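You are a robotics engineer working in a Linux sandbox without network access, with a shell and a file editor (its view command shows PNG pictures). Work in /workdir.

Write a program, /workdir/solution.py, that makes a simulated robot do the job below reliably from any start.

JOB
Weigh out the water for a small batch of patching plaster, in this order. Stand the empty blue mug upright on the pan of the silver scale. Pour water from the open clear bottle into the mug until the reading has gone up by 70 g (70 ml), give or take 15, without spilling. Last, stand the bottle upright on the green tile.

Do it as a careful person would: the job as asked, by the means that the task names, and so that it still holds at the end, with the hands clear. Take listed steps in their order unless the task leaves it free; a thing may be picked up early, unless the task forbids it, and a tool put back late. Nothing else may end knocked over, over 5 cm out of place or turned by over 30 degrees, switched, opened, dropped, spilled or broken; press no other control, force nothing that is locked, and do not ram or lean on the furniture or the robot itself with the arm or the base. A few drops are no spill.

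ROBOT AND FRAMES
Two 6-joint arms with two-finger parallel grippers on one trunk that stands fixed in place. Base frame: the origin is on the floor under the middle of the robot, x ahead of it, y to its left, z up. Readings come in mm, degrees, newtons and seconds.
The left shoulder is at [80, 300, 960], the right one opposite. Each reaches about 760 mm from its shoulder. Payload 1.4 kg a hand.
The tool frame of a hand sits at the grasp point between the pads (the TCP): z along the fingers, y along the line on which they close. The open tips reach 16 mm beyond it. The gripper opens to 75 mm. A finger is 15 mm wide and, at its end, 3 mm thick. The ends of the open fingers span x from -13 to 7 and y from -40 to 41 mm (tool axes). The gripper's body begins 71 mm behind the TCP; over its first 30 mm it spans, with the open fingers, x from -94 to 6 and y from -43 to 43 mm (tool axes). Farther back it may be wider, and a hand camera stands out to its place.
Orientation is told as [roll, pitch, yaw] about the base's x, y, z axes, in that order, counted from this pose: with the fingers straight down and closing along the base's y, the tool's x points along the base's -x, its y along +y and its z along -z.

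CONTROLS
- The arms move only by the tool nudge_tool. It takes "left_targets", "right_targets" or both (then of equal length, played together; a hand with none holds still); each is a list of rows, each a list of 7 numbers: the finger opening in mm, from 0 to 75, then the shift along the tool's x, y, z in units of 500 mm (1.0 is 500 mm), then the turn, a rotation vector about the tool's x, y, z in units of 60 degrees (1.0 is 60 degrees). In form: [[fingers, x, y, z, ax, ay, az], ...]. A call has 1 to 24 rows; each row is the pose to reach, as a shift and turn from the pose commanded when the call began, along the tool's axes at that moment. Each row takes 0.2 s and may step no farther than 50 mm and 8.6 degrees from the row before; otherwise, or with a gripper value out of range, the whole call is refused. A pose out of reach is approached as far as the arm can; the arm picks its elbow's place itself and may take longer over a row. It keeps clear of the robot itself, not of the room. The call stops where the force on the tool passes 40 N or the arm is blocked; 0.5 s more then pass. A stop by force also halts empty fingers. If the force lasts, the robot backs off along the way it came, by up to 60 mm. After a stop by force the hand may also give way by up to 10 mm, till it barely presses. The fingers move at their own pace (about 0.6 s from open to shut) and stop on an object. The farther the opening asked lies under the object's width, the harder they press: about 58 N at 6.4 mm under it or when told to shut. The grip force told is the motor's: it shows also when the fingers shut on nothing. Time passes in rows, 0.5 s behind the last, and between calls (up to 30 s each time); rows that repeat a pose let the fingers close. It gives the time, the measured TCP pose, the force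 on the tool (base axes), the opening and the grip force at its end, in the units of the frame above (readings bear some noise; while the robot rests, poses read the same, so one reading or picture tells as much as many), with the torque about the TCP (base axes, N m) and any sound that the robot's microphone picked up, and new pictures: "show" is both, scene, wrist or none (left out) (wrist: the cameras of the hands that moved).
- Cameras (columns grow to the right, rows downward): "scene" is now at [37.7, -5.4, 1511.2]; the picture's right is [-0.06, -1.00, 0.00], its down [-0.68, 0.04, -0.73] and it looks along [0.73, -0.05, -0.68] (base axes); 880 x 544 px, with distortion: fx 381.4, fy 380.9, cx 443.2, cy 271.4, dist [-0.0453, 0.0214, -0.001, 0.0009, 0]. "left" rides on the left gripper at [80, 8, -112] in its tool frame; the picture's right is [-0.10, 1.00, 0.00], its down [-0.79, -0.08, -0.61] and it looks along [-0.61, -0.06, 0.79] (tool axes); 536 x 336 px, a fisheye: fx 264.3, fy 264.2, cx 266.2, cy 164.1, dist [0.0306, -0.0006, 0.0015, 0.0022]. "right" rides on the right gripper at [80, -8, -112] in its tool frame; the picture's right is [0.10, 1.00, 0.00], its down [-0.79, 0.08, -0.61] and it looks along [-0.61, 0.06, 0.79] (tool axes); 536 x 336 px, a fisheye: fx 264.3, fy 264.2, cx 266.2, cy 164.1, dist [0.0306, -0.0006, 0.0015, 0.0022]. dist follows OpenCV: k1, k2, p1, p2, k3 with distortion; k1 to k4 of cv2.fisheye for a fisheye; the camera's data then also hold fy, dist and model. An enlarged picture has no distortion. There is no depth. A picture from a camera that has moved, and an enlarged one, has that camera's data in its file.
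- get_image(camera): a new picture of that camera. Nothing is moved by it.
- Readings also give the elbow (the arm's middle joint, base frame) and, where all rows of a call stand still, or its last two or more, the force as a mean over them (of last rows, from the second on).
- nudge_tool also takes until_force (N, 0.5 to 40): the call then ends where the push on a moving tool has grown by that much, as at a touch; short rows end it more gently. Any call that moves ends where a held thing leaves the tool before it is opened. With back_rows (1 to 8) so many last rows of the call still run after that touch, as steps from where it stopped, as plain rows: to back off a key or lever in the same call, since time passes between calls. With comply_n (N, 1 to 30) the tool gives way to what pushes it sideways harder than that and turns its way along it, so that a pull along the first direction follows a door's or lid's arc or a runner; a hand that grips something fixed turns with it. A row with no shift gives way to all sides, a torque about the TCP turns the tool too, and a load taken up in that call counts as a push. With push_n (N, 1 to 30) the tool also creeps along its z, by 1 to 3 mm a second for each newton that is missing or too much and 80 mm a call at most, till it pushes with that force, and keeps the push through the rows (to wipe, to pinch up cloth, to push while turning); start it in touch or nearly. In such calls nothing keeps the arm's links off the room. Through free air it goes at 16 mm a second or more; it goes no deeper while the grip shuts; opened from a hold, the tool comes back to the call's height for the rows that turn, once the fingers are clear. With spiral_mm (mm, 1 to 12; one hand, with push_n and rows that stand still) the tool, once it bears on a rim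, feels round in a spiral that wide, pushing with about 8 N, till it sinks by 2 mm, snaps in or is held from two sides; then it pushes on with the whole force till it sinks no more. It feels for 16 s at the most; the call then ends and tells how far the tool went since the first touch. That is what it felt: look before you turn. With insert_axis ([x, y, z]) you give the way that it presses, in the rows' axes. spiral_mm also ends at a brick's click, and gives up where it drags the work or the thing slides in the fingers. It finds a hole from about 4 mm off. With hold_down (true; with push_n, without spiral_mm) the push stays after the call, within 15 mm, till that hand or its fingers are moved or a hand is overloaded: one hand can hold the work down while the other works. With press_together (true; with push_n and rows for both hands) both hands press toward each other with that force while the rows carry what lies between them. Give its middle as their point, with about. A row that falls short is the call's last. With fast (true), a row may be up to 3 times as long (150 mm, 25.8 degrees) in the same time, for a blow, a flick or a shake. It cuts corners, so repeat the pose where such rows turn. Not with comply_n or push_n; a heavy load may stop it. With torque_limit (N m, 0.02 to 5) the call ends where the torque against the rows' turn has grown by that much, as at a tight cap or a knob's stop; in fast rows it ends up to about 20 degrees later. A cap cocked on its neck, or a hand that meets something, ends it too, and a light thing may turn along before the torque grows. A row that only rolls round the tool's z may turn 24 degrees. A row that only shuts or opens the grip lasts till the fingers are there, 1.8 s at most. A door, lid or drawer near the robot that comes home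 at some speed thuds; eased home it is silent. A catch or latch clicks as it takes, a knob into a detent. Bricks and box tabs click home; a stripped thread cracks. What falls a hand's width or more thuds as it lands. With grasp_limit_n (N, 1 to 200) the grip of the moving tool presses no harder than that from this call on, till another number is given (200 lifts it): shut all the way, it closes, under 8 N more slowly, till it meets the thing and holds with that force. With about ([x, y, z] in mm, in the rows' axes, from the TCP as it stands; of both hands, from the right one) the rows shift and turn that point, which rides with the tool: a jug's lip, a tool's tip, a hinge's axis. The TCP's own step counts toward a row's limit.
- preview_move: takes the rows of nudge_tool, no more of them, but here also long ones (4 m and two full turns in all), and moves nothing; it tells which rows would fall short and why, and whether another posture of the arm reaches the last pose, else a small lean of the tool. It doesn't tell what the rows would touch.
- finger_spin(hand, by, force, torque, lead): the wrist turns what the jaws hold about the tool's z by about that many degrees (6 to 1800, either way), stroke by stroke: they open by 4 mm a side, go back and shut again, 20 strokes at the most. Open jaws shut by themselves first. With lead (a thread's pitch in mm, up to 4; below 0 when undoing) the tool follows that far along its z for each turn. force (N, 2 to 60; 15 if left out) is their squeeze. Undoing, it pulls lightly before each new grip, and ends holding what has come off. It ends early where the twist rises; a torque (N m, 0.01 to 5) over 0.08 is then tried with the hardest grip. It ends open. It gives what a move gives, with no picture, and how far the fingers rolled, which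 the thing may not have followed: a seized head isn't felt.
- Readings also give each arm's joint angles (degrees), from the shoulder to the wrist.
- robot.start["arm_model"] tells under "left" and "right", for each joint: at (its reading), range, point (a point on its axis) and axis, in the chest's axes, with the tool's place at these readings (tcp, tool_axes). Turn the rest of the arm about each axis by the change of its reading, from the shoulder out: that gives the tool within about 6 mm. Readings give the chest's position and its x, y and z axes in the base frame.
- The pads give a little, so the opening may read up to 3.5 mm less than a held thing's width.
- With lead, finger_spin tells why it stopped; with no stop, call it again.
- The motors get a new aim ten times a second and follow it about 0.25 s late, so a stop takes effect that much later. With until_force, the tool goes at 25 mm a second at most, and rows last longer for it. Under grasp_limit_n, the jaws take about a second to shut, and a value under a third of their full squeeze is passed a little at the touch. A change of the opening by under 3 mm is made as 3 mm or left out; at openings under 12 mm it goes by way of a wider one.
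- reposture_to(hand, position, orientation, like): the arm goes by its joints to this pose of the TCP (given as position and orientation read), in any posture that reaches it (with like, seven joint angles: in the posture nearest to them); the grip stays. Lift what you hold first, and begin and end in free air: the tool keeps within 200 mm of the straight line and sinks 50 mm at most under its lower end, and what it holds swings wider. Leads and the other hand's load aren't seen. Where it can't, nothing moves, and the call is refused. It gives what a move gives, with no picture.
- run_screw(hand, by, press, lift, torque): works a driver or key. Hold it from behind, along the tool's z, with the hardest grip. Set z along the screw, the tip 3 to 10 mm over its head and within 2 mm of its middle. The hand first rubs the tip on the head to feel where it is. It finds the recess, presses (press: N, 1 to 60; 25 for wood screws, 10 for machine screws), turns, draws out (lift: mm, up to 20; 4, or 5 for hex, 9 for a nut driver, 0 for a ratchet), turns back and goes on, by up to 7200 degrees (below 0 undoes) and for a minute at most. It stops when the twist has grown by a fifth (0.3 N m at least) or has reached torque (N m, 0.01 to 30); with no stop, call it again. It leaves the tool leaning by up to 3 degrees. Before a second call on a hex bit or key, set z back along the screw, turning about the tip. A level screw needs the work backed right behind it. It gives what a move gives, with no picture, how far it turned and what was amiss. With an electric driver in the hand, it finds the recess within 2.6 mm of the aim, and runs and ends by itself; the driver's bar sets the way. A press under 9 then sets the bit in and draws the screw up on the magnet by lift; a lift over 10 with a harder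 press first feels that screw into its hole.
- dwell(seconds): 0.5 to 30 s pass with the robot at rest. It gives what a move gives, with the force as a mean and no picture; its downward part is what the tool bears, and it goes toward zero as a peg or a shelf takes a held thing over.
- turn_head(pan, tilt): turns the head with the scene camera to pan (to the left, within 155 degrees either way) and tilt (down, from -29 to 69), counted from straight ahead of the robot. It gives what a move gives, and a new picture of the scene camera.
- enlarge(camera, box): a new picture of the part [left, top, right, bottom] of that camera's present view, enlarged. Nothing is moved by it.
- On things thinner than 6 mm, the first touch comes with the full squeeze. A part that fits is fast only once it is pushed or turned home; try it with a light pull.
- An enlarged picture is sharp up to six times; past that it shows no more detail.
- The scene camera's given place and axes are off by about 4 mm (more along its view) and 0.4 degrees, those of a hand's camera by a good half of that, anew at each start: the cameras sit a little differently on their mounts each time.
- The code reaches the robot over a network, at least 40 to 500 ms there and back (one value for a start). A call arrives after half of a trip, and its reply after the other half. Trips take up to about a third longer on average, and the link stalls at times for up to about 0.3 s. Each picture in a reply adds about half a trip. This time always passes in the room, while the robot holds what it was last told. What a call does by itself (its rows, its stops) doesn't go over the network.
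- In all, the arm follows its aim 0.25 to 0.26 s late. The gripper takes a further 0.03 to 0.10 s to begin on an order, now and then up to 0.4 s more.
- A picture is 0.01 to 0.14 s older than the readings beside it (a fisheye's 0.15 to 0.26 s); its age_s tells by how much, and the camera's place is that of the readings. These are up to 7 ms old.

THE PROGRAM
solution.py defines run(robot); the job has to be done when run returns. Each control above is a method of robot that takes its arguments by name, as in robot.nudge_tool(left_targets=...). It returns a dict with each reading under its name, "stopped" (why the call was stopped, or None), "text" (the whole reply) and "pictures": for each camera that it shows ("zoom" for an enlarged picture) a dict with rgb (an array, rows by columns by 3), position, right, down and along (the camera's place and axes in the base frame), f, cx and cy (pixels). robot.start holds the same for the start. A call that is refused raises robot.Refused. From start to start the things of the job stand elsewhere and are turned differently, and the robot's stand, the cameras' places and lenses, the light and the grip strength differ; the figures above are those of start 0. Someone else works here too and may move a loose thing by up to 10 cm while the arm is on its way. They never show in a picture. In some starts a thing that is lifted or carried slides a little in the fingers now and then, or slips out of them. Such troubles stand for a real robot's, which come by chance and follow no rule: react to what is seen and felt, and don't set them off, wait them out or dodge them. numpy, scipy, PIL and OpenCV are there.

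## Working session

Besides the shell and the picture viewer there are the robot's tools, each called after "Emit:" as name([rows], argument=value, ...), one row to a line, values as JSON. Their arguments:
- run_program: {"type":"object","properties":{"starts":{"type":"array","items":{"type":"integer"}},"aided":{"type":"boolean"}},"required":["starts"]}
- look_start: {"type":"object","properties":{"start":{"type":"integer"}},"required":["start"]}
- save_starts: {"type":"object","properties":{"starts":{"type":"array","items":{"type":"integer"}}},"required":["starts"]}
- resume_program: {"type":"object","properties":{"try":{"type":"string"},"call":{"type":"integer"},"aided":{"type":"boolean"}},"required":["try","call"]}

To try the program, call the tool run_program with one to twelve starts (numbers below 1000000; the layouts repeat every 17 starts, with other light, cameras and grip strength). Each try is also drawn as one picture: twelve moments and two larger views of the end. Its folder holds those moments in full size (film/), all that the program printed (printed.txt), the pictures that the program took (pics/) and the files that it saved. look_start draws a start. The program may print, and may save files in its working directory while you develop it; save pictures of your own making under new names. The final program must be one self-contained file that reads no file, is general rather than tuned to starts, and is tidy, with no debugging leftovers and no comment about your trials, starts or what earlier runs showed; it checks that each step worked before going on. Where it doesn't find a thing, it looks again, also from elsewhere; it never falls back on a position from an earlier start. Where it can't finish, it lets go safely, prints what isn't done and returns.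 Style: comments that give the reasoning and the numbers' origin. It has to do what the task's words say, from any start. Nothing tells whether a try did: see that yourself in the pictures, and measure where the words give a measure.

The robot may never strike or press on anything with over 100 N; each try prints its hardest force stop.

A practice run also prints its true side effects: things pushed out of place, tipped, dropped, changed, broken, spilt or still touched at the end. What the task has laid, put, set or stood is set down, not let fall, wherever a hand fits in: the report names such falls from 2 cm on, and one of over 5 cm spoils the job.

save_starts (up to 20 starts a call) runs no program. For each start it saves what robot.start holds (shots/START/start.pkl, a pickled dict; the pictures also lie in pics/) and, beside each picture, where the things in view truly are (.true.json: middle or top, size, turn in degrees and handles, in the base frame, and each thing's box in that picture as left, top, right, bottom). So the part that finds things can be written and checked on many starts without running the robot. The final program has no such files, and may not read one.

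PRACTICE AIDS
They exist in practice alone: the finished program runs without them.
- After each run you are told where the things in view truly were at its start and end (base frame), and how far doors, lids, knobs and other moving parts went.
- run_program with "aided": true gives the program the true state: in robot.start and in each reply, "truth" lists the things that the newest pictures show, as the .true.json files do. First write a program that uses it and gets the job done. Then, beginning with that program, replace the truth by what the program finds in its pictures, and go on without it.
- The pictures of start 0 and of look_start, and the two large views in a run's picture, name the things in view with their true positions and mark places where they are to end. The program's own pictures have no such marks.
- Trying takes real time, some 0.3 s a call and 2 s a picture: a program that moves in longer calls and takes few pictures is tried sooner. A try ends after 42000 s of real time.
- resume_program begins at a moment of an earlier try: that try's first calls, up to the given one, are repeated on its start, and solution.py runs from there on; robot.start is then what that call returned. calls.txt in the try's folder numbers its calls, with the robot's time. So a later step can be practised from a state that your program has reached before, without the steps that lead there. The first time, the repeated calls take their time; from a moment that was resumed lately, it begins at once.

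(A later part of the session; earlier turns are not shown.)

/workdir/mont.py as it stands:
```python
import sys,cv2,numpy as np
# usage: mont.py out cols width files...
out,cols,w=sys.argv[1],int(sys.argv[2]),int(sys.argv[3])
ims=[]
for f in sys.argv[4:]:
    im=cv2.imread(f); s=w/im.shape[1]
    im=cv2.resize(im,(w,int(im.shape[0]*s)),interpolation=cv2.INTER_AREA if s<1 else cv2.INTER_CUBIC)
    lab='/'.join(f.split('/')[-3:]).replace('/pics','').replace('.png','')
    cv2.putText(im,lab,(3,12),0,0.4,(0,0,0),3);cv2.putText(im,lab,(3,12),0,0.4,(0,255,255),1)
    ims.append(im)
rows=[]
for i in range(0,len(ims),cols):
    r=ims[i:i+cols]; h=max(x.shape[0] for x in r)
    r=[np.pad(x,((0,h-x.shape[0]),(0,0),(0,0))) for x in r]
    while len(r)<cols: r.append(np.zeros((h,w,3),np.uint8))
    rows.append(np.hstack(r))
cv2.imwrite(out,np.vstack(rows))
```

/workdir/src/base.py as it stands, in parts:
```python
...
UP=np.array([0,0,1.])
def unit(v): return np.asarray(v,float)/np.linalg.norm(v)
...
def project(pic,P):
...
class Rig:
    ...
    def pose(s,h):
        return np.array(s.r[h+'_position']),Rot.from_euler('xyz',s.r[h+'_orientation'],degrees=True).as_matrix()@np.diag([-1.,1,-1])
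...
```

View /workdir/tmp/a.png

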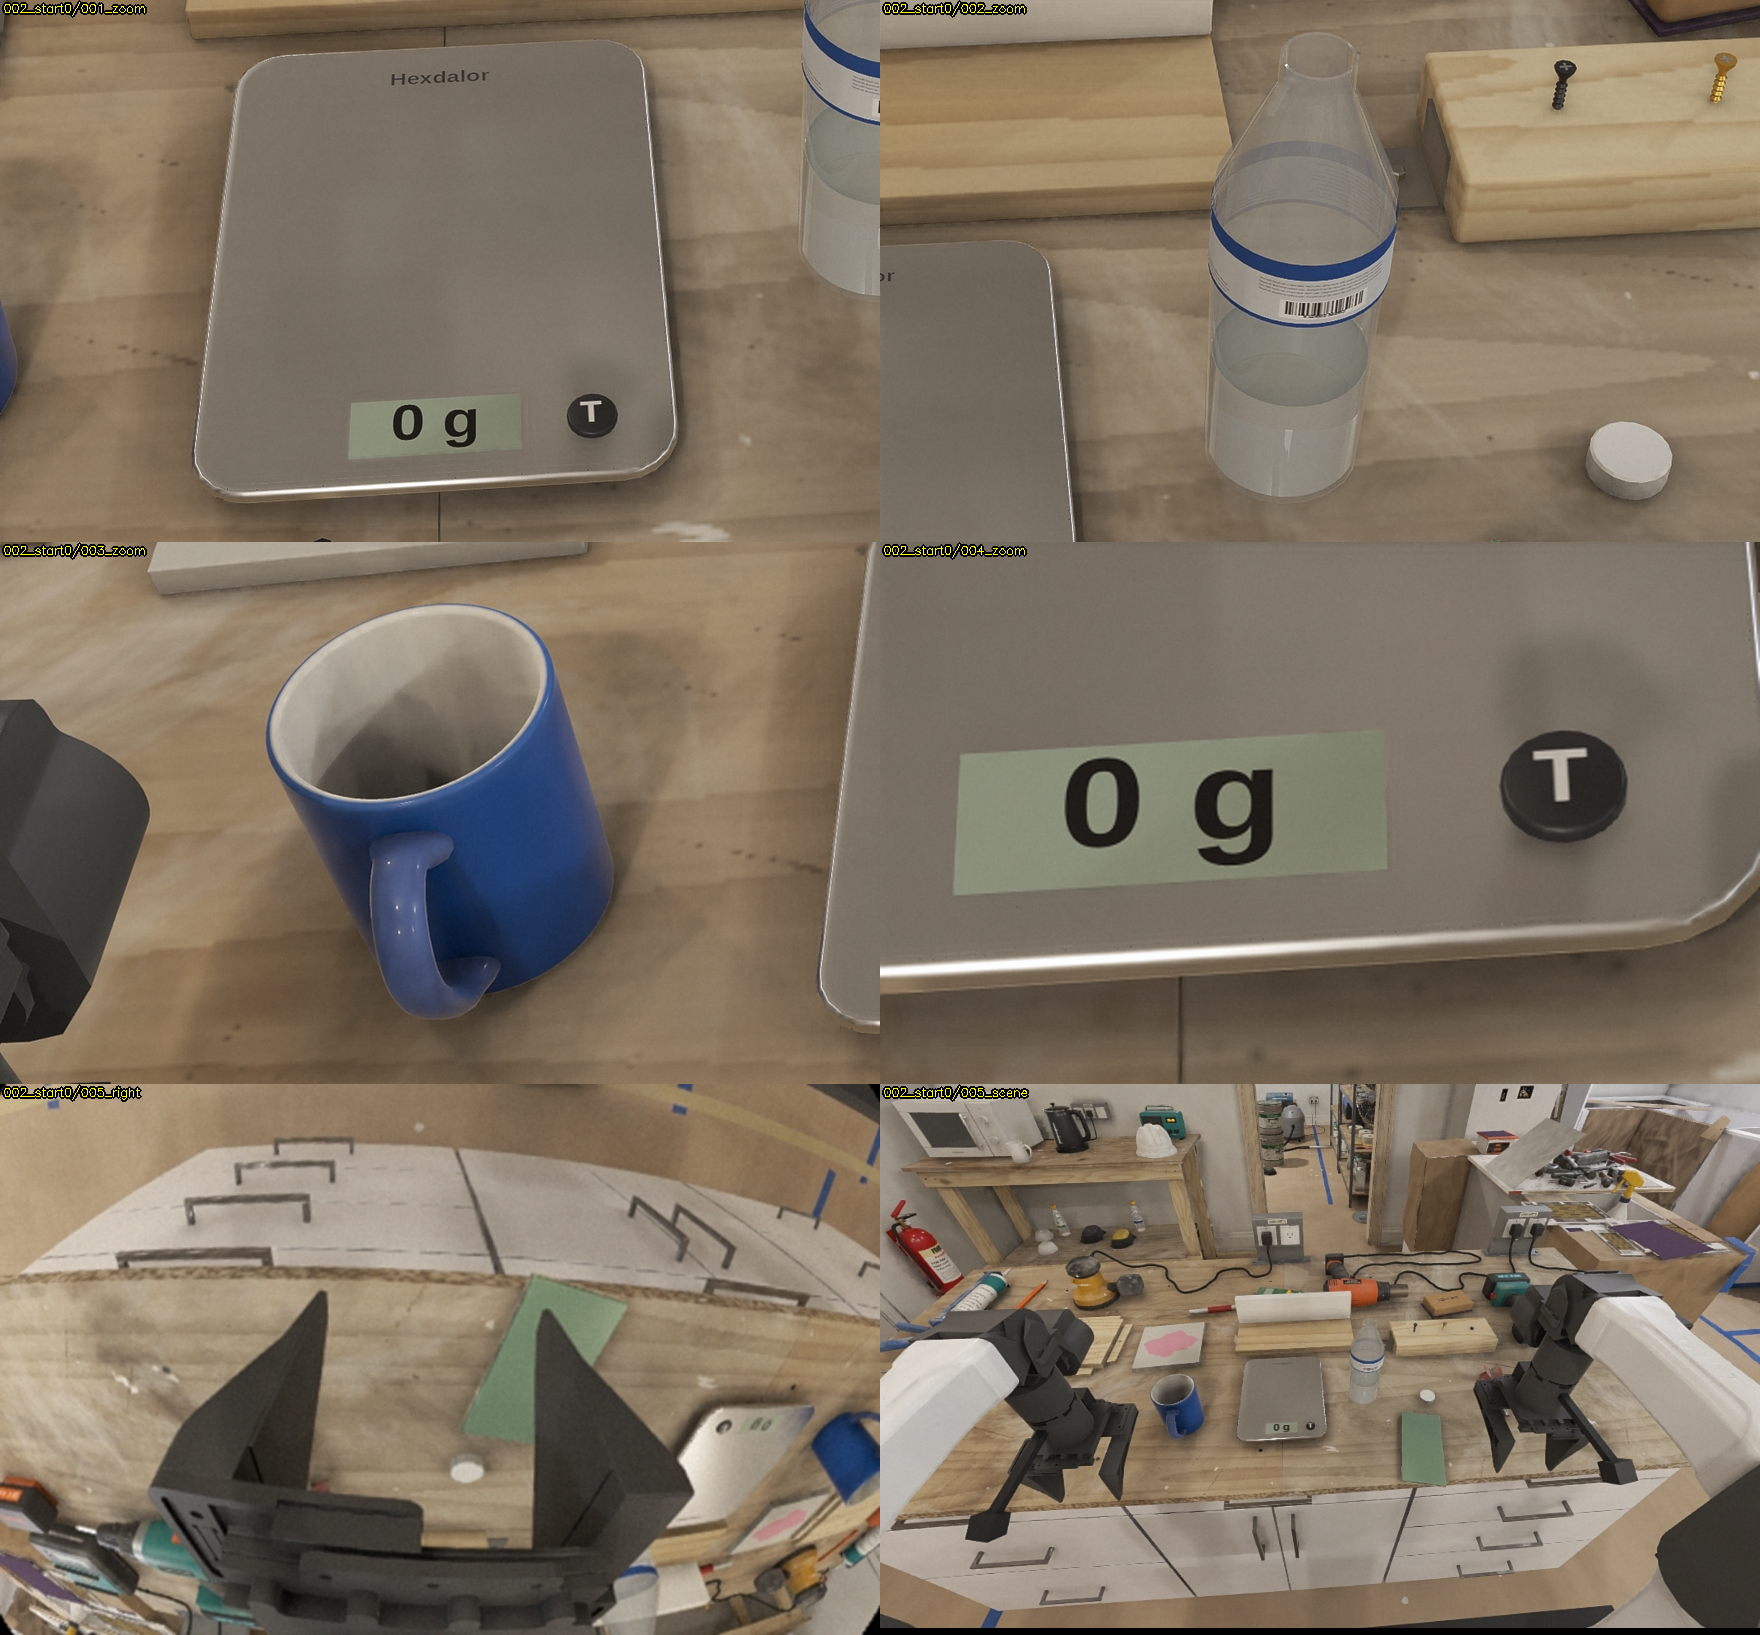

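```bash
cd /workdir; ls runs/003_start0 ; ls runs/003_start0/pics | tr '\n' ' '; df -h /workdir | tail -1
```

```text
calls.txt
film
film.png
log.pkl
pics
printed.txt
solution.py
000_left.json 000_left.png 000_right.json 000_right.png 000_scene.json 000_scene.png 007_scene.json 007_scene.png 008_zoom.json 008_zoom.png 009_zoom.json 009_zoom.png 010_zoom.json 010_zoom.png 011_zoom.json 011_zoom.png 014_left.json 014_left.png 018_left.json 018_left.png 019_zoom.json 019_zoom.png 023_left.json 023_left.png 024_zoom.json 024_zoom.png 026_left.json 026_left.png 027_zoom.json 027_zoom.png 029_left.json 029_left.png 031_zoom.json 031_zoom.png 034_left.json 034_left.png 035_zoom.json 035_zoom.png 037_zoom.json 037_zoom.png 040_zoom.json 040_zoom.png 042_zoom.json 042_zoom.png 044_zoom.json 044_zoom.png 046_zoom.json 046_zoom.png 048_zoom.json 048_zoom.png 051_zoom.json 051_zoom.png 053_zoom.json 053_zoom.png 055_zoom.json 055_zoom.png 057_zoom.json 057_zoom.png 059_zoom.json 059_zoom.png 062_zoom.json 062_zoom.png 064_left.json 064_left.png 070_zoom.json 070_zoom.png 071_zoom.json 071_zoom.png 076_right.json 076_right.png 079_right.json 079_right.png 080_zoom.json 080_zoom.png 081_scene.json 081_scene.png /dev/vda        252G  1.5G   80G   2% /
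```

```bash
cd /workdir; R=runs/003_start0/pics; python3 mont.py tmp/a.png 3 560 $R/007_scene.png $R/014_left.png $R/018_left.png $R/023_left.png $R/024_zoom.png $R/026_left.png $R/027_zoom.png $R/035_zoom.png $R/062_zoom.png $R/070_zoom.png $R/076_right.png $R/079_right.png $R/080_zoom.png $R/081_scene.png $R/071_zoom.png
```

```text
(no output)
```

View /workdir/tmp/a.png

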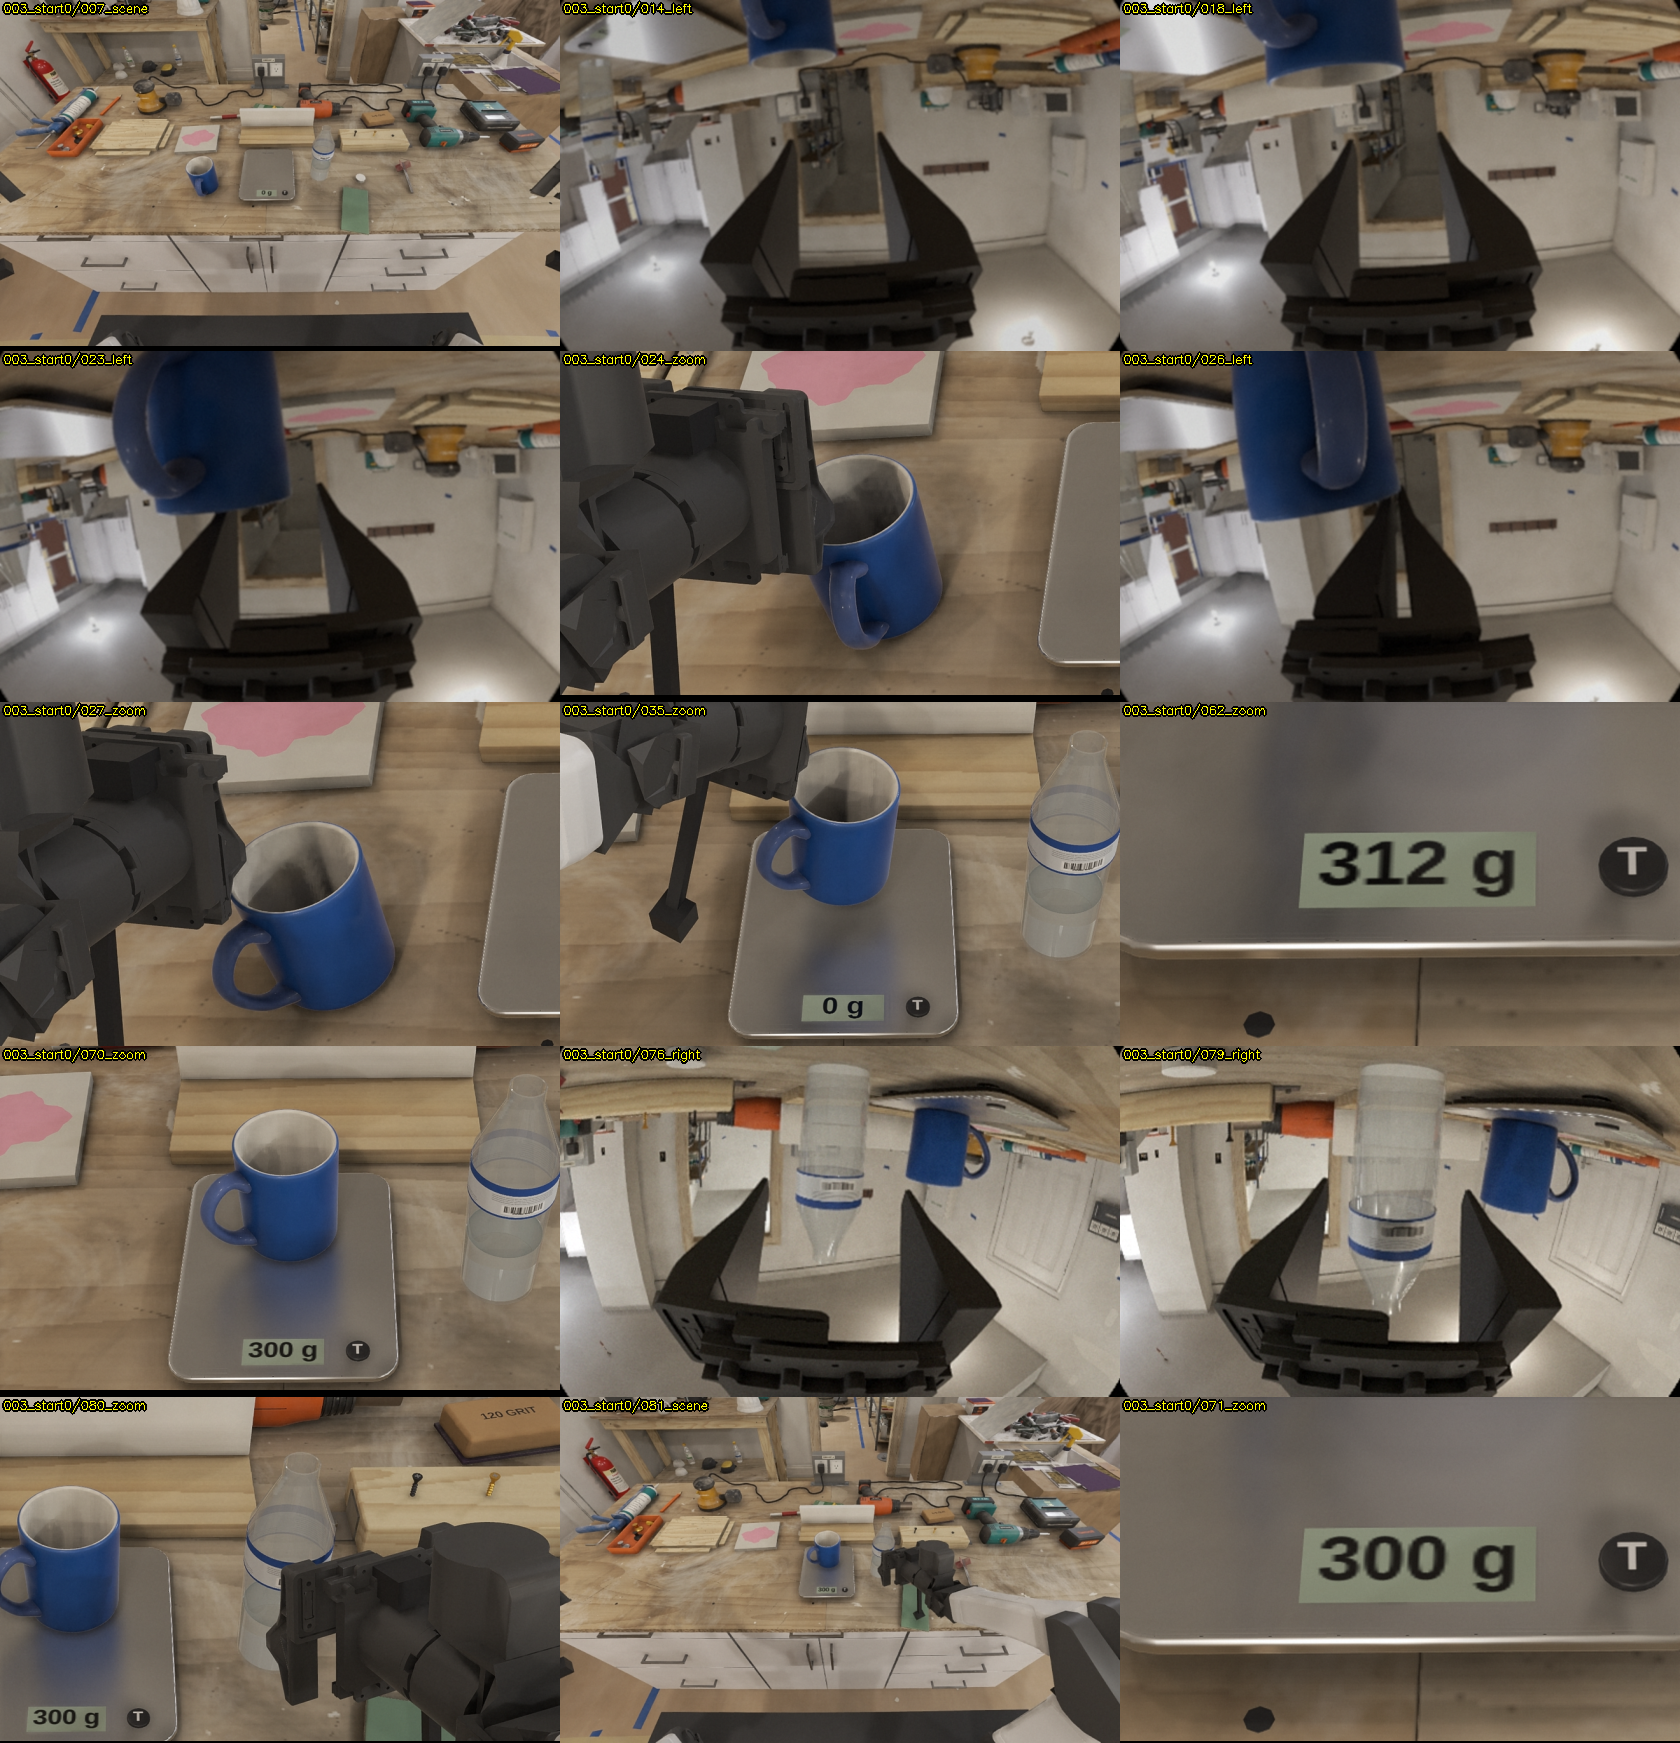

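```bash
cd /workdir; cat > dev.py <<'E'
import json,cv2,numpy as np,pickle
def load(path):
    p=json.load(open(path+'.json'));p={k:(np.array(v) if isinstance(v,list) else v) for k,v in p.items()}
    p['rgb']=cv2.imread(path+'.png')[...,::-1].copy();return p
E
cat > tmp/meas.py <<'E'
import sys;sys.path.insert(0,'/workdir');exec(open('/workdir/src/base.py').read());from dev import *
# side profile: resample the picture on the vertical plane through the axis, facing the camera; and the unrolled front
pic=load('runs/002_start0/pics/002_zoom')
c=np.array([569,-119,895.]);v=c-pic['position'];v[2]=0;v=unit(v);s=np.cross(v,UP)
def samp(pic,P):
    uv=project(pic,P).astype(np.float32);return cv2.remap(pic['rgb'],uv[...,0],uv[...,1],cv2.INTER_CUBIC)
im=pic['rgb'].copy();im=cv2.resize(im,None,fx=2,fy=2,interpolation=cv2.INTER_CUBIC)
a=np.linspace(0,2*np.pi,48)
from scipy.optimize import least_squares
for r,h in((32,0),(32,96),(32,128),(13,192)):
    P=c+r*(np.outer(np.cos(a),v)+np.outer(np.sin(a),s))+UP*h
    for q in project(pic,P)*2+.5: cv2.circle(im,tuple(q.round().astype(int)),1,(255,0,0),-1)
cv2.imwrite('tmp/a.png',im[30:1040,600:1100,::-1])
pic=load('runs/003_start0/pics/011_zoom')
X,Y=np.meshgrid(np.arange(700,440,-.25),np.arange(150,-50,-.25),indexing='ij')
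top=samp(pic,np.stack([X,Y,X*0+913],-1))
cv2.imwrite('tmp/b.png',top[...,::-1])
cv2.imwrite('tmp/a.png',np.hstack([im[0:1040,600:1100,::-1],top[:1040,:,::-1]]))
E
python3 tmp/meas.py
```

```text
(no output)
```

View /workdir/tmp/a.png

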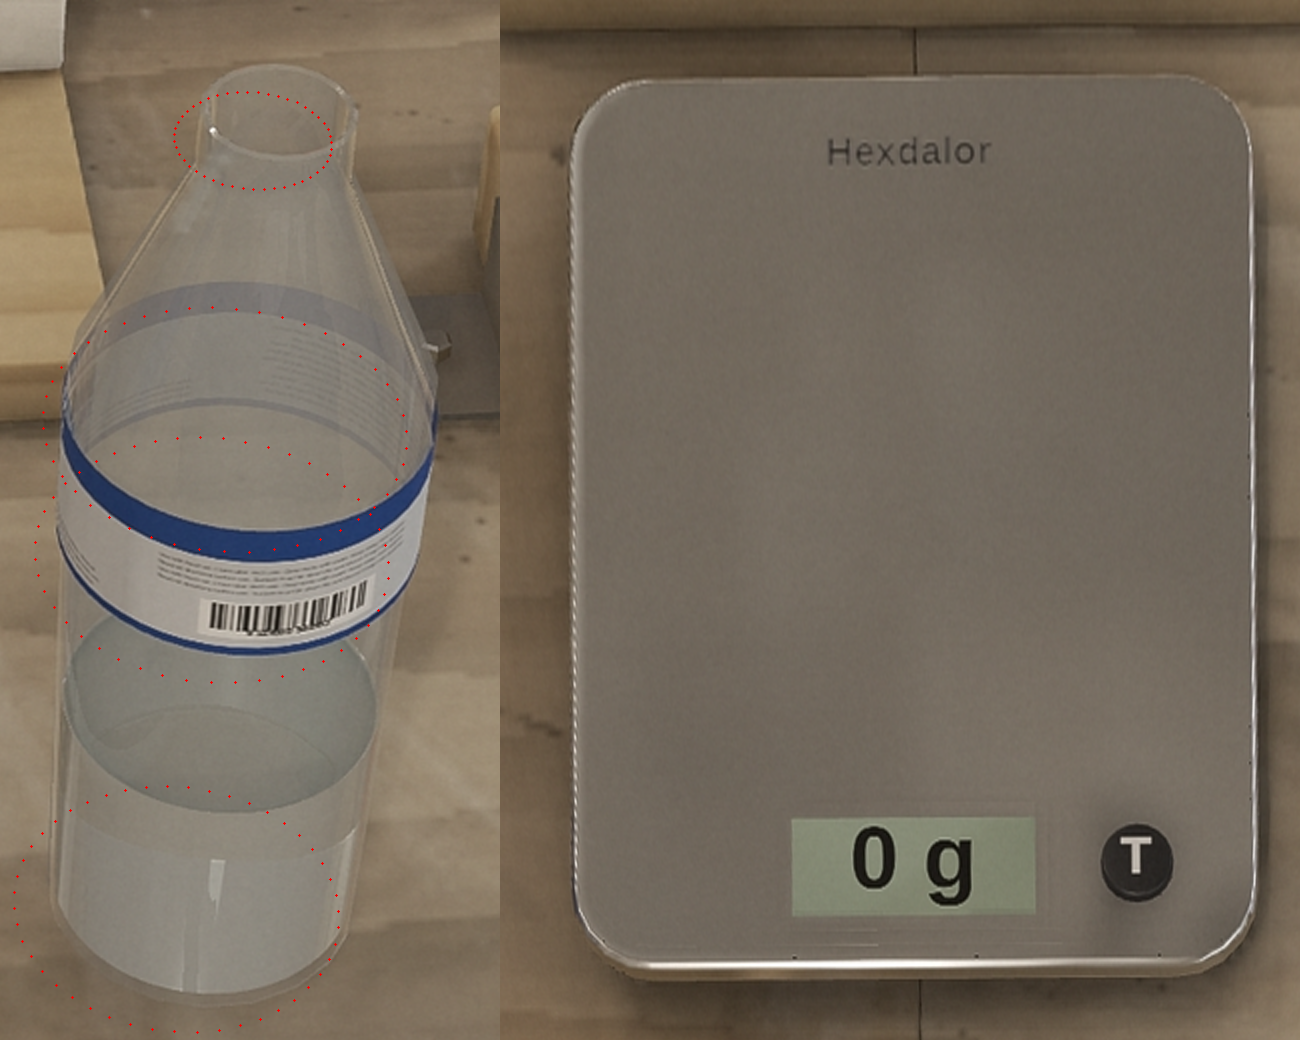

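```bash
cd /workdir; cat > src/p1_geom.py <<'E'
import cv2
import numpy as np
from scipy.ndimage import map_coordinates
from scipy.spatial.transform import Rotation

UP = np.array([0.0, 0.0, 1.0])
X, Y, Z = np.eye(3)

# The things, in mm. Heights count from a thing's own foot.
WORKTOP = 895.0                     # only where searches begin: the fits measure the height
MUG_R, MUG_H, MUG_WALL_R = 39.0, 95.0, 37.3
BOTTLE_R, BOTTLE_H, MOUTH_R = 32.0, 192.0, 13.0
STRIPES = ((96.0, 97.9), (119.0, 126.7))    # the label's two blue rings
TILE = (152.0, 76.0, 8.0)
DISPLAY = (24.5, 60.8)              # the scale's green window, flush with the pan
SCALE_H = 18.0
PAN_FROM_DISPLAY = np.array([104.0, 0.0, 0.0])


# ---------------------------------------------------------------- geometry

def norm(v):
    return float(np.linalg.norm(v))


def unit(v):
    v = np.asarray(v, float)
    return v / np.linalg.norm(v, axis=-1, keepdims=True)


def flat(v):
    return np.asarray(v, float) * [1, 1, 0]


def level(azimuth):
    return np.array([np.cos(np.radians(azimuth)), np.sin(np.radians(azimuth)), 0.0])


def azimuth_of(v):
    return float(np.degrees(np.arctan2(v[1], v[0])))


def wrap(angle):
    return (angle + 180.0) % 360.0 - 180.0


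def turn(rotvec):
    return Rotation.from_rotvec(rotvec, degrees=True).as_matrix()


def rotvec_of(R):
    return Rotation.from_matrix(R).as_rotvec(degrees=True)


def angle_between(a, b):
    return float(np.degrees(np.arctan2(norm(np.cross(a, b)), np.dot(a, b))))


def swing(a, b):
    """The smallest turn that takes direction a to direction b."""
    axis = np.cross(a, b)
    return turn(axis / (norm(axis) + 1e-12) * angle_between(a, b))


class Pose:
    """A place p and axes R (columns). pose @ other chains them, pose(v) maps points."""

    def __init__(self, p, R=np.eye(3)):
        self.p, self.R = np.array(p, float), np.array(R, float)

    def __call__(self, points):
        return self.p + np.asarray(points, float) @ self.R.T

    def __matmul__(self, other):
        return Pose(self(other.p), self.R @ other.R)

    def __add__(self, shift):
        return Pose(self.p + shift, self.R)

    def inverse(self):
        return Pose(-self.R.T @ self.p, self.R.T)

    def turned(self, R, about):
        return Pose(about + R @ (self.p - about), R @ self.R)

    @property
    def axis(self):
        return self.R[:, 2]

    @property
    def tilt(self):
        return angle_between(self.axis, UP)


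def hand_axes(azimuth, dip):
    """Fingers pointing along azimuth and dip degrees below level, closing level."""
    z = level(azimuth) * np.cos(np.radians(dip)) - UP * np.sin(np.radians(dip))
    y = level(azimuth + 90)
    return np.column_stack([np.cross(y, z), y, z])


E
cat > src/p2_vision.py <<'E'
# ---------------------------------------------------------------- pictures

class Picture:
    """One picture with its lens model and the colour maps that the finders use."""

    def __init__(self, data):
        self.data = data
        self.eye = np.asarray(data["position"], float)
        self.axes = np.column_stack([data["right"], data["down"], data["along"]])
        self.rgb = cv2.GaussianBlur(data["rgb"].astype(np.float32), (0, 0), 0.6)

    def project(self, points):
        data = self.data
        x, y, z = np.moveaxis((np.asarray(points, float) - self.eye) @ self.axes, -1, 0)
        if data.get("model") == "fisheye":
            r = np.hypot(x, y) + 1e-9
            t = np.arctan2(r, z)
            s = t * np.polyval([*data["dist"][::-1], 1.0], t * t) / r
            x, y = x * s, y * s
        else:
            z = np.maximum(z, 1.0)
            x, y = x / z, y / z
            if "dist" in data:
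                k1, k2, p1, p2, k3 = data["dist"]
                r2 = x * x + y * y
                s = 1 + k1 * r2 + k2 * r2 ** 2 + k3 * r2 ** 3
                x, y = (x * s + 2 * p1 * x * y + p2 * (r2 + 2 * x * x),
                        y * s + p1 * (r2 + 2 * y * y) + 2 * p2 * x * y)
        return np.stack([data["cx"] + data["f"] * x,
                         data["cy"] + data.get("fy", data["f"]) * y], -1)

    def contains(self, pixels, margin=2):
        size = np.array(self.rgb.shape[1::-1])
        return np.all((pixels >= margin) & (pixels <= size - 1 - margin), -1)

    def pixels_per_mm(self, point):
        return self.data["f"] / norm(point - self.eye)

    def blue(self):
        """(how blue, whatever the brightness; a linear contrast that places edges truly).

        Mug and stripes give 0.5 to 0.7, the handle 0.3, and wood, white and teal about 0.
        """
        r, g, b = np.moveaxis(self.rgb, -1, 0)
        return np.minimum((b - r) / (b + r + 8), 2 * (b - g) / (b + g + 8)), b - r

    def green(self):
        """The same pair for green; being reckoned against red, it is low on all woods."""
        r, g, b = np.moveaxis(self.rgb, -1, 0)
        return np.log((g + 4) / (np.maximum(r, 0.9 * b) + 4)), g - r


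def lookup(image, pixels, outside=0.0, order=1):
    return map_coordinates(image, [pixels[..., 1], pixels[..., 0]], order=order, cval=outside)


def arc(eye, radius, height, towards, count=25, far=False):
    """Edge points of a ring's near side as (place, tangent, way into the colour).

    towards is that way as (outward, upward). With far, it is the ring's other side.
    """
    half = np.arccos(min(radius / norm(flat(eye)), 1.0))
    a = np.linspace(-0.93, 0.93, count)
    a = np.arctan2(eye[1], eye[0]) + (np.pi + a * (np.pi - half) if far else a * half)
    out = np.column_stack([np.cos(a), np.sin(a), 0 * a])
    return np.hstack([radius * out + height * UP, np.cross(UP, out),
                      towards[0] * out + towards[1] * UP])


def flanks(eye, radius, heights):
    """Edge points of a cylinder's two outlines."""
    half = np.degrees(np.arccos(min(radius / norm(flat(eye)), 1.0)))
    outs = [level(azimuth_of(eye) + side * half) for side in (-1, 1)]
    return np.array([[*(radius * out + h * UP), *UP, *-out] for out in outs for h in heights])


def on_wall(radius, angles, heights):
    """Points of a cylinder as (towards the eye, sideways, up)."""
    return [[*(radius * level(a))[:2], h] for a in angles for h in heights]


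class Mug:
    """Blue outside, white inside; the pose is that of the middle of its foot."""
    colour, least, middle, size = Picture.blue, 0.3, 70 * UP, 105.0
    inside = on_wall(MUG_R, (-55, -25, 0, 25, 55), (30, 50, 70, 88))
    outside = ([[0, s * (MUG_R + 7), h] for s in (-1, 1) for h in (40, 60, 85)]
               + on_wall(MUG_R, (-50, -25, 0, 25, 50), (MUG_H + 8,)))

    @staticmethod
    def edges(eye):
        parts = [flanks(eye, MUG_R, np.linspace(12, 90, 20)),
                 arc(eye, MUG_R - 0.5, 1.5, (-0.3, 1), 12)]
        if eye[2] > MUG_H + 60:
            parts += [arc(eye, MUG_WALL_R, MUG_H, (1, -0.5), 30),
                      arc(eye, MUG_WALL_R, MUG_H, (1, 0), 20, far=True)]
        else:
            parts += [arc(eye, MUG_R - 1, MUG_H - 0.3, (0, -1), 30)]
        return np.vstack(parts)


class Bottle:
    """The clear plastic hardly shows, so the bottle is known by its label's blue rings."""
    colour, least, middle, size = Picture.blue, 0.15, 112 * UP, 100.0
    inside = on_wall(BOTTLE_R, np.linspace(-66, 66, 11), (123,))
    outside = (on_wall(BOTTLE_R, np.linspace(-50, 50, 5), (111, 135))
               + [[0, s * (BOTTLE_R + 7), 123] for s in (-1, 1)] * 2)

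    @staticmethod
    def edges(eye):
        rings = [arc(eye, BOTTLE_R, h, (0, way))
                 for stripe in STRIPES for h, way in zip(stripe, (1, -1))]
        return np.vstack(rings + [flanks(eye, BOTTLE_R, np.linspace(120.5, 125, 6))])


def rectangle(length, width):
    """Edge points of a level rectangle, coloured within."""
    rows = []
    for along, across, a, b in ((X, Y, length, width), (Y, X, width, length)):
        for side in (-1, 1):
            rows += [[*(t * a * along + side * b / 2 * across), *along, *(-side * across)]
                     for t in np.linspace(-0.45, 0.45, 20)]
    return np.array(rows)


class Tile:
    """The pose is that of the middle of its top."""
    colour, least, middle, size = Picture.green, -0.05, 0 * UP, 110.0

    @staticmethod
    def edges(eye):
        # Its sides are green too: where they face the eye, the outline is their foot.
        rows = rectangle(*TILE[:2])
        rows[np.einsum("ij,ij->i", eye - rows[:, :3], rows[:, 6:]) < 0, 2] -= TILE[2]
        return rows


class Display:
    """The pose is that of the window's middle, with x pointing to the pan."""
    colour, least, middle, size = Picture.green, -0.15, 0 * UP, 55.0

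    @staticmethod
    def edges(eye):
        return rectangle(*DISPLAY)


def search(picture, thing, guess, shifts):
    """Score a round thing at guess + each shift: blue where it should be, and only there."""
    blue = np.clip(thing.colour(picture)[0] / (1.6 * thing.least + 0.05), 0, 1)
    feet = guess.p + shifts
    sideways = unit(np.cross(guess.axis, picture.eye - feet))
    frames = np.stack([np.cross(sideways, guess.axis), sideways,
                       np.broadcast_to(guess.axis, feet.shape)], 1)

    def share(points):
        pixels = picture.project(feet[:, None] + np.array(points) @ frames)
        return lookup(blue, pixels, order=0).mean(1)

    return share(thing.inside) - 1.5 * share(thing.outside)


def find_edges(picture, maps, thing, pose, span):
    """For each model edge point in view, the colour's edge within span mm across it."""
    purity, contrast = maps
    rows = thing.edges(pose.inverse()(picture.eye))
    at, along, into = (picture.project(pose(rows[:, :3] + 0.2 * way))
                       for way in (0, rows[:, 3:6], rows[:, 6:]))
    normal = unit((along - at) @ [[0, 1], [-1, 0]] + 1e-9)
    normal *= np.sign(np.sum(normal * (into - at), 1))[:, None]
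    seen = picture.contains(at)
    rows, at, normal = rows[seen], at[seen], normal[seen]
    reach = max(2.5, span * picture.pixels_per_mm(pose(thing.middle)))
    steps = np.arange(-reach, reach + 0.01, 0.25)

    def profile(image, offset):
        pixels = at[:, None] + (steps + offset)[:, None] * normal[:, None]
        return np.nan_to_num(lookup(image, pixels, np.nan), nan=-999.0)

    behind, ahead = profile(contrast, -1.0), profile(contrast, 1.0)
    pure = np.maximum(profile(purity, 1.0), profile(purity, 2.5))
    rise = np.where((behind > -999) & (pure > thing.least), ahead - behind, 0)
    best = np.argmax(rise * (1 - 0.5 * (steps / reach) ** 2), 1)
    strength = rise[np.arange(len(best)), best]
    good = strength > max(4.0, 0.25 * np.percentile(strength, 80) if len(best) else 0)
    return rows[good, :3], (at + steps[best, None] * normal)[good], normal[good], len(best)


def refine(picture, thing, start, slack, prior=None, spans=(8, 5, 3, 2, 1.5)):
    """Fit the thing's edges to the picture. Returns (pose, share of its edges that match).

    slack is how far the pose may plausibly lie from prior: mm along and degrees about x, y, z.
    Edges of handles, fingers and shadows are outliers, which Tukey's weights drop.
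    """
    prior = prior or start
    pivot = prior(thing.middle)
    maps = thing.colour(picture)
    scale = picture.pixels_per_mm(pivot)
    slack = np.array(slack, float)

    def pose_of(q):
        return prior.turned(turn(q[3:]), pivot) + q[:3]

    q = np.r_[start(thing.middle) - pivot, rotvec_of(start.R @ prior.R.T)]
    for span in spans:
        points, pixels, normals, count = find_edges(picture, maps, thing, pose_of(q), span)
        if len(points) < 12:
            return start, 0.0

        def misfit(q):
            return np.sum((picture.project(pose_of(q)(points)) - pixels) * normals, 1)

        for shrink in (1.2, 0.8, 0.6):
            limit = max(1.5, shrink * span * scale)
            error = misfit(q)
            slope = np.column_stack([(misfit(q + 0.05 * e) - error) / 0.05 for e in np.eye(6)])
            weight = np.clip(1 - (error / limit) ** 2, 0, 1) ** 2 / (0.7 * limit) ** 2
            q = q - np.linalg.solve(slope.T @ (weight[:, None] * slope) + np.diag(slack ** -2),
                                    slope.T @ (weight * error) + q / slack ** 2)
    matched = np.sum(np.abs(misfit(q)) < max(1.0, 0.6 * scale))
    return pose_of(q), matched / max(count, 50)


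def grid(step, *half_widths):
    axes = [np.arange(-(h // step), h // step + 1) * step for h in half_widths]
    return np.stack(np.meshgrid(*axes, indexing="ij"), -1).reshape(-1, 3)


def peaks(scores, shifts, count, apart):
    """The best few shifts, no two of them closer than apart."""
    scores, found = scores.copy(), []
    while len(found) < count and scores.max() > 0.15:
        found.append(shifts[np.argmax(scores)])
        scores[np.linalg.norm(shifts - found[-1], axis=1) < apart] = -1
    return found


def locate(picture, thing, guess, reach, slack):
    """A round thing within reach (x, y, z) of guess: a coarse search, then the edge fit."""
    shifts = grid(max(2.5, max(reach) / 30), *reach)
    fits = [refine(picture, thing, guess + shift, slack, guess)
            for shift in peaks(search(picture, thing, guess, shifts), shifts, 3, 8)]
    return max(fits, key=lambda fit: fit[1], default=(guess, 0.0))


E
cat > tmp/t1.py <<'E'
import sys,time;sys.path.insert(0,'/workdir');from dev import *
exec(open('src/p1_geom.py').read()+open('src/p2_vision.py').read())
np.set_printoptions(precision=1,suppress=True)
def draw(pic,thing,pose,k=1):
    im=cv2.resize(pic.data['rgb'],None,fx=k,fy=k,interpolation=cv2.INTER_CUBIC)
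    r=thing.edges(pose.inverse()(pic.eye))
    for q in (pic.project(pose(r[:,:3]))+.5)*k-.5: cv2.circle(im,tuple((q*16).round().astype(int)),14,(255,0,0),-1,cv2.LINE_AA,4)
    return im
R='runs/003_start0/pics/'
out=[]
for f,th,p,sl,re in(('008_zoom',Mug,[505,241,895],(30,30,15,.3,.3,1),(30,30,0)),('009_zoom',Bottle,[569,-119,895],(30,30,15,.3,.3,1),(30,30,0)),('009_zoom',Bottle,[569,-119,895],(30,30,15,5,5,1),(30,30,0)),
  ('070_zoom',Mug,[595,63,913],(30,30,15,.3,.3,1),(30,30,0)),('035_zoom',Mug,[577,64,943],(30,30,15,8,8,1),(30,30,20)),
  ('014_left',Mug,[505,241,895],(50,50,30,5,5,1),(120,120,35)),('018_left',Mug,[505,241,895],(50,50,30,5,5,1),(40,40,35)),('023_left',Mug,[505,241,895],(50,50,30,5,5,1),(40,40,35)),
  ('076_right',Bottle,[569,-119,895],(50,50,30,5,5,1),(120,120,35)),('079_right',Bottle,[569,-119,895],(50,50,30,5,5,1),(40,40,35)),('079_right',Mug,[595,63,913],(50,50,30,5,5,1),(40,40,35)),
  ('010_zoom',Tile,[429,-209,903],(30,30,15,.3,.3,10),-12),('011_zoom',Display,[480,50,913],(30,30,15,.3,.3,10),0),('071_zoom',Display,[480,50,913],(30,30,15,.3,.3,10),0)):
    pic=Picture(load(R+f));t=time.time();g=Pose(p)
    if th in(Mug,Bottle): pose,q=locate(pic,th,g,re,sl)
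    else: g=Pose(p,turn(UP*re));pose,q=refine(pic,th,g,sl,spans=(12,8,5,3,2,1.5))
    print(f,th.__name__,'d',pose(th.middle)-g(th.middle),'rot',rotvec_of(pose.R),'q %.2f t %.2f'%(q,time.time()-t))
    im=draw(pic,th,pose,2);c=(pic.project(pose(th.middle))*2).astype(int)
    im=np.pad(im,((300,300),(300,300),(0,0)))[c[1]:c[1]+600,c[0]:c[0]+600];out.append(cv2.resize(im,(420,420),interpolation=cv2.INTER_AREA))
out=[out[i] for i in(0,1,3,5,6,7,8,9)]
cv2.imwrite('tmp/a.png',np.vstack([np.hstack(out[:4]),np.hstack(out[4:8])])[...,::-1])
E
python3 tmp/t1.py
```

```text
008_zoom Mug d [ 4.  -6.2 18.3] rot [-0.1 -0.  -0. ] q 0.30 t 0.06
009_zoom Bottle d [ 3.  -4.3  4.9] rot [-0.1 -0.2 -0. ] q 0.70 t 0.05
009_zoom Bottle d [-9.7 -1.6 18.3] rot [-0.9 -2.1 -0. ] q 0.70 t 0.05
070_zoom Mug d [ 24.  -16.2  -7.6] rot [-0.  -0.1 -0. ] q 0.31 t 0.04
035_zoom Mug d [ -0.3 -19.2  17. ] rot [ 4.8 -7.3 -0. ] q 0.34 t 0.06
014_left Mug d [ 25.2  -8.  -24. ] rot [-0.7  4.6 -0. ] q 0.63 t 0.27
018_left Mug d [37.5 -7.5 15. ] rot [0. 0. 0.] q 0.00 t 0.09
023_left Mug d [ 32.4  -4.6 -13.2] rot [1.  3.5 0. ] q 0.61 t 0.11
076_right Bottle d [ 2.3 -0.9 12.1] rot [-0.6 -0.2 -0. ] q 0.43 t 0.15
079_right Bottle d [ 0.9  0.6 10.8] rot [-0.5 -0.8 -0. ] q 0.40 t 0.10
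079_right Mug d [ 19.4 -12.3  11.6] rot [-0.6 -1.9  0. ] q 0.79 t 0.10
010_zoom Tile d [ 7.2 -9.2 -3.7] rot [ -0.1  -0.1 -11.7] q 1.00 t 0.02
011_zoom Display d [ 3.2 -3.4  0.4] rot [0.  0.1 0.5] q 1.00 t 0.02
071_zoom Display d [ 3.5 -3.4 -0.2] rot [-0.   0.   0.4] q 0.99 t 0.03
```

View /workdir/tmp/a.png

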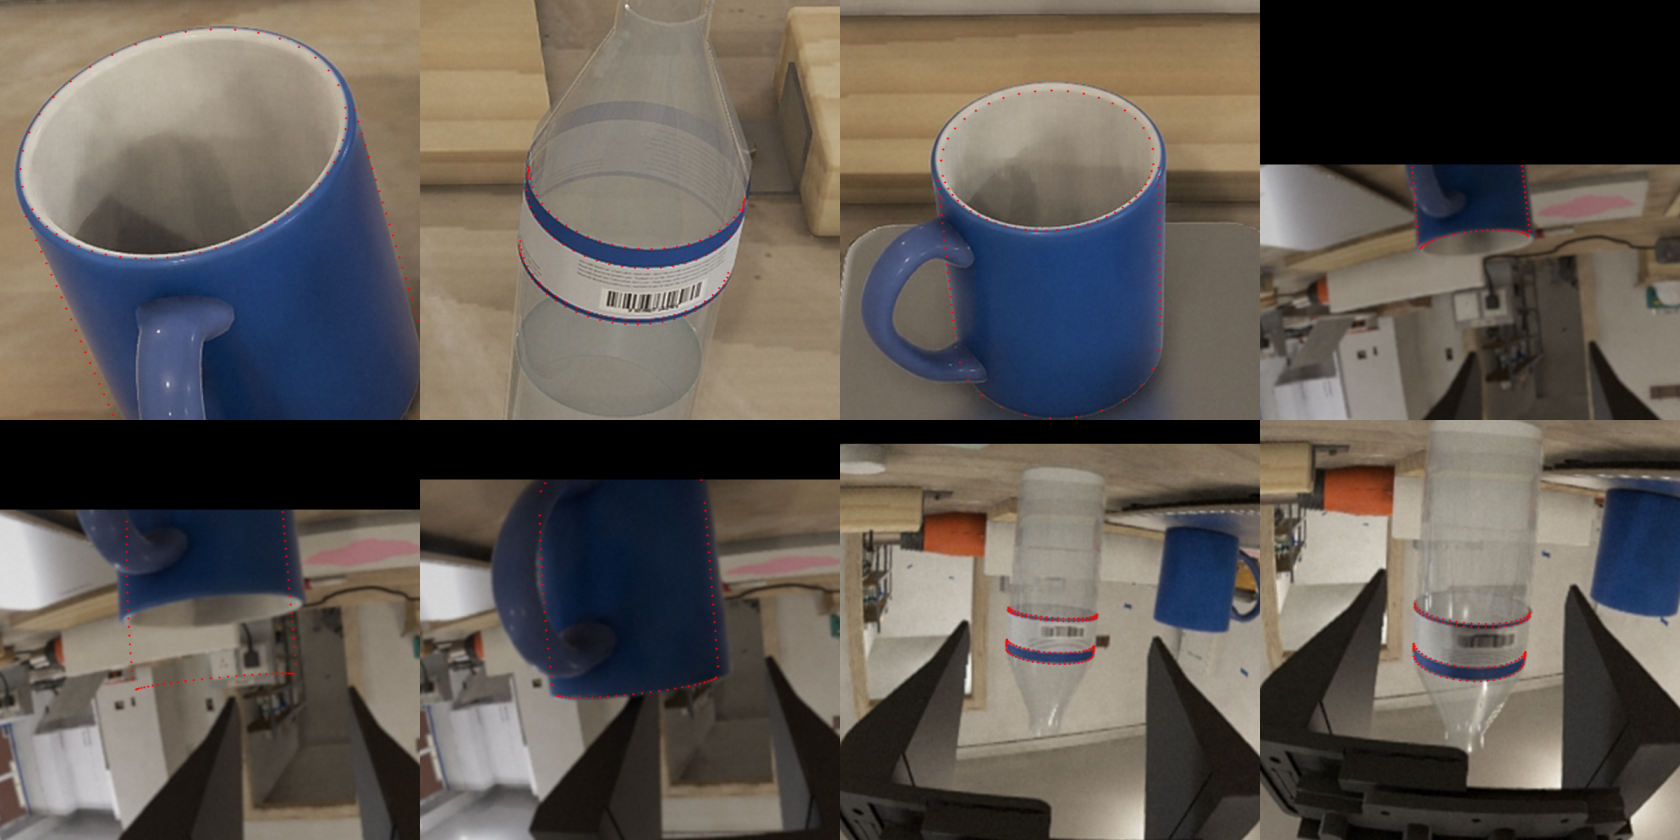

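```bash
cd /workdir; cat > tmp/t2.py <<'E'
import sys,time;sys.path.insert(0,'/workdir');from dev import *
exec(open('src/p1_geom.py').read()+open('src/p2_vision.py').read())
np.set_printoptions(precision=2,suppress=True)
from scipy.optimize import least_squares
R='runs/003_start0/pics/'
for f,c,yaw in(('008_zoom',[505,241,895],-175),('070_zoom',[595,63,913],125)):
    pic=Picture(load(R+f));ax=np.array(c)-19*level(yaw)+[3.3,-3.4,0]
    pose=Pose(ax);e=pose.inverse()(pic.eye)
    maps=pic.blue()
    for name,rows in(('flank',flanks(e,39,np.linspace(4,94,10))),('near',arc(e,37.3,95,(1,-.5),9)),('far',arc(e,37.3,95,(1,0),9,True)),('foot',arc(e,38.5,1.5,(-.3,1),9))):
        class T(Mug):
            least=.05
            edges=staticmethod(lambda eye:rows)
        P,px,n,cnt=find_edges(pic,maps,T,pose,5)
        print(f,name,np.sum((px-pic.project(pose(P)))*n,1)/pic.pixels_per_mm(ax+70*UP))
    print(refine(pic,Mug,pose,(30,30,15,.3,.3,1))[0].p-ax,refine(pic,Mug,pose,(30,30,15,.3,.3,1))[1])
E
python3 tmp/t2.py
```

```text
008_zoom flank [-2.79 -3.16 -3.71 -4.08 -4.45 -4.72 -5.    0.35 -4.63  4.22  3.85  3.76
  3.49  3.21  3.21  2.93  2.75  2.56]
008_zoom near [ 4.04  2.47  0.9  -0.2  -1.22 -2.14 -2.69 -2.88]
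008_zoom far [-2.51 -1.49  4.96]
008_zoom foot [-1.86  0.07  1.18  2.19  3.12  3.76  4.59]
[-16.63  -3.77  16.49] 0.3137254901960784
070_zoom flank [ 4.36 -0.88 -1.13 -1.38 -1.63 -2.38  4.74 -2.75 -2.5  -3.13  1.99  1.99
  1.49  1.37  1.24  0.87  0.74  0.62  0.12  0.12]
070_zoom near [ 2.36  1.12 -0.01 -0.88 -1.51 -1.75 -1.75 -1.38 -0.63]
070_zoom far [-0.01  3.24]
070_zoom foot [0.74 1.49 1.86 2.49 2.49 2.86 2.74 1.99]
[10.86  2.78 -8.5 ] 0.29411764705882354
```

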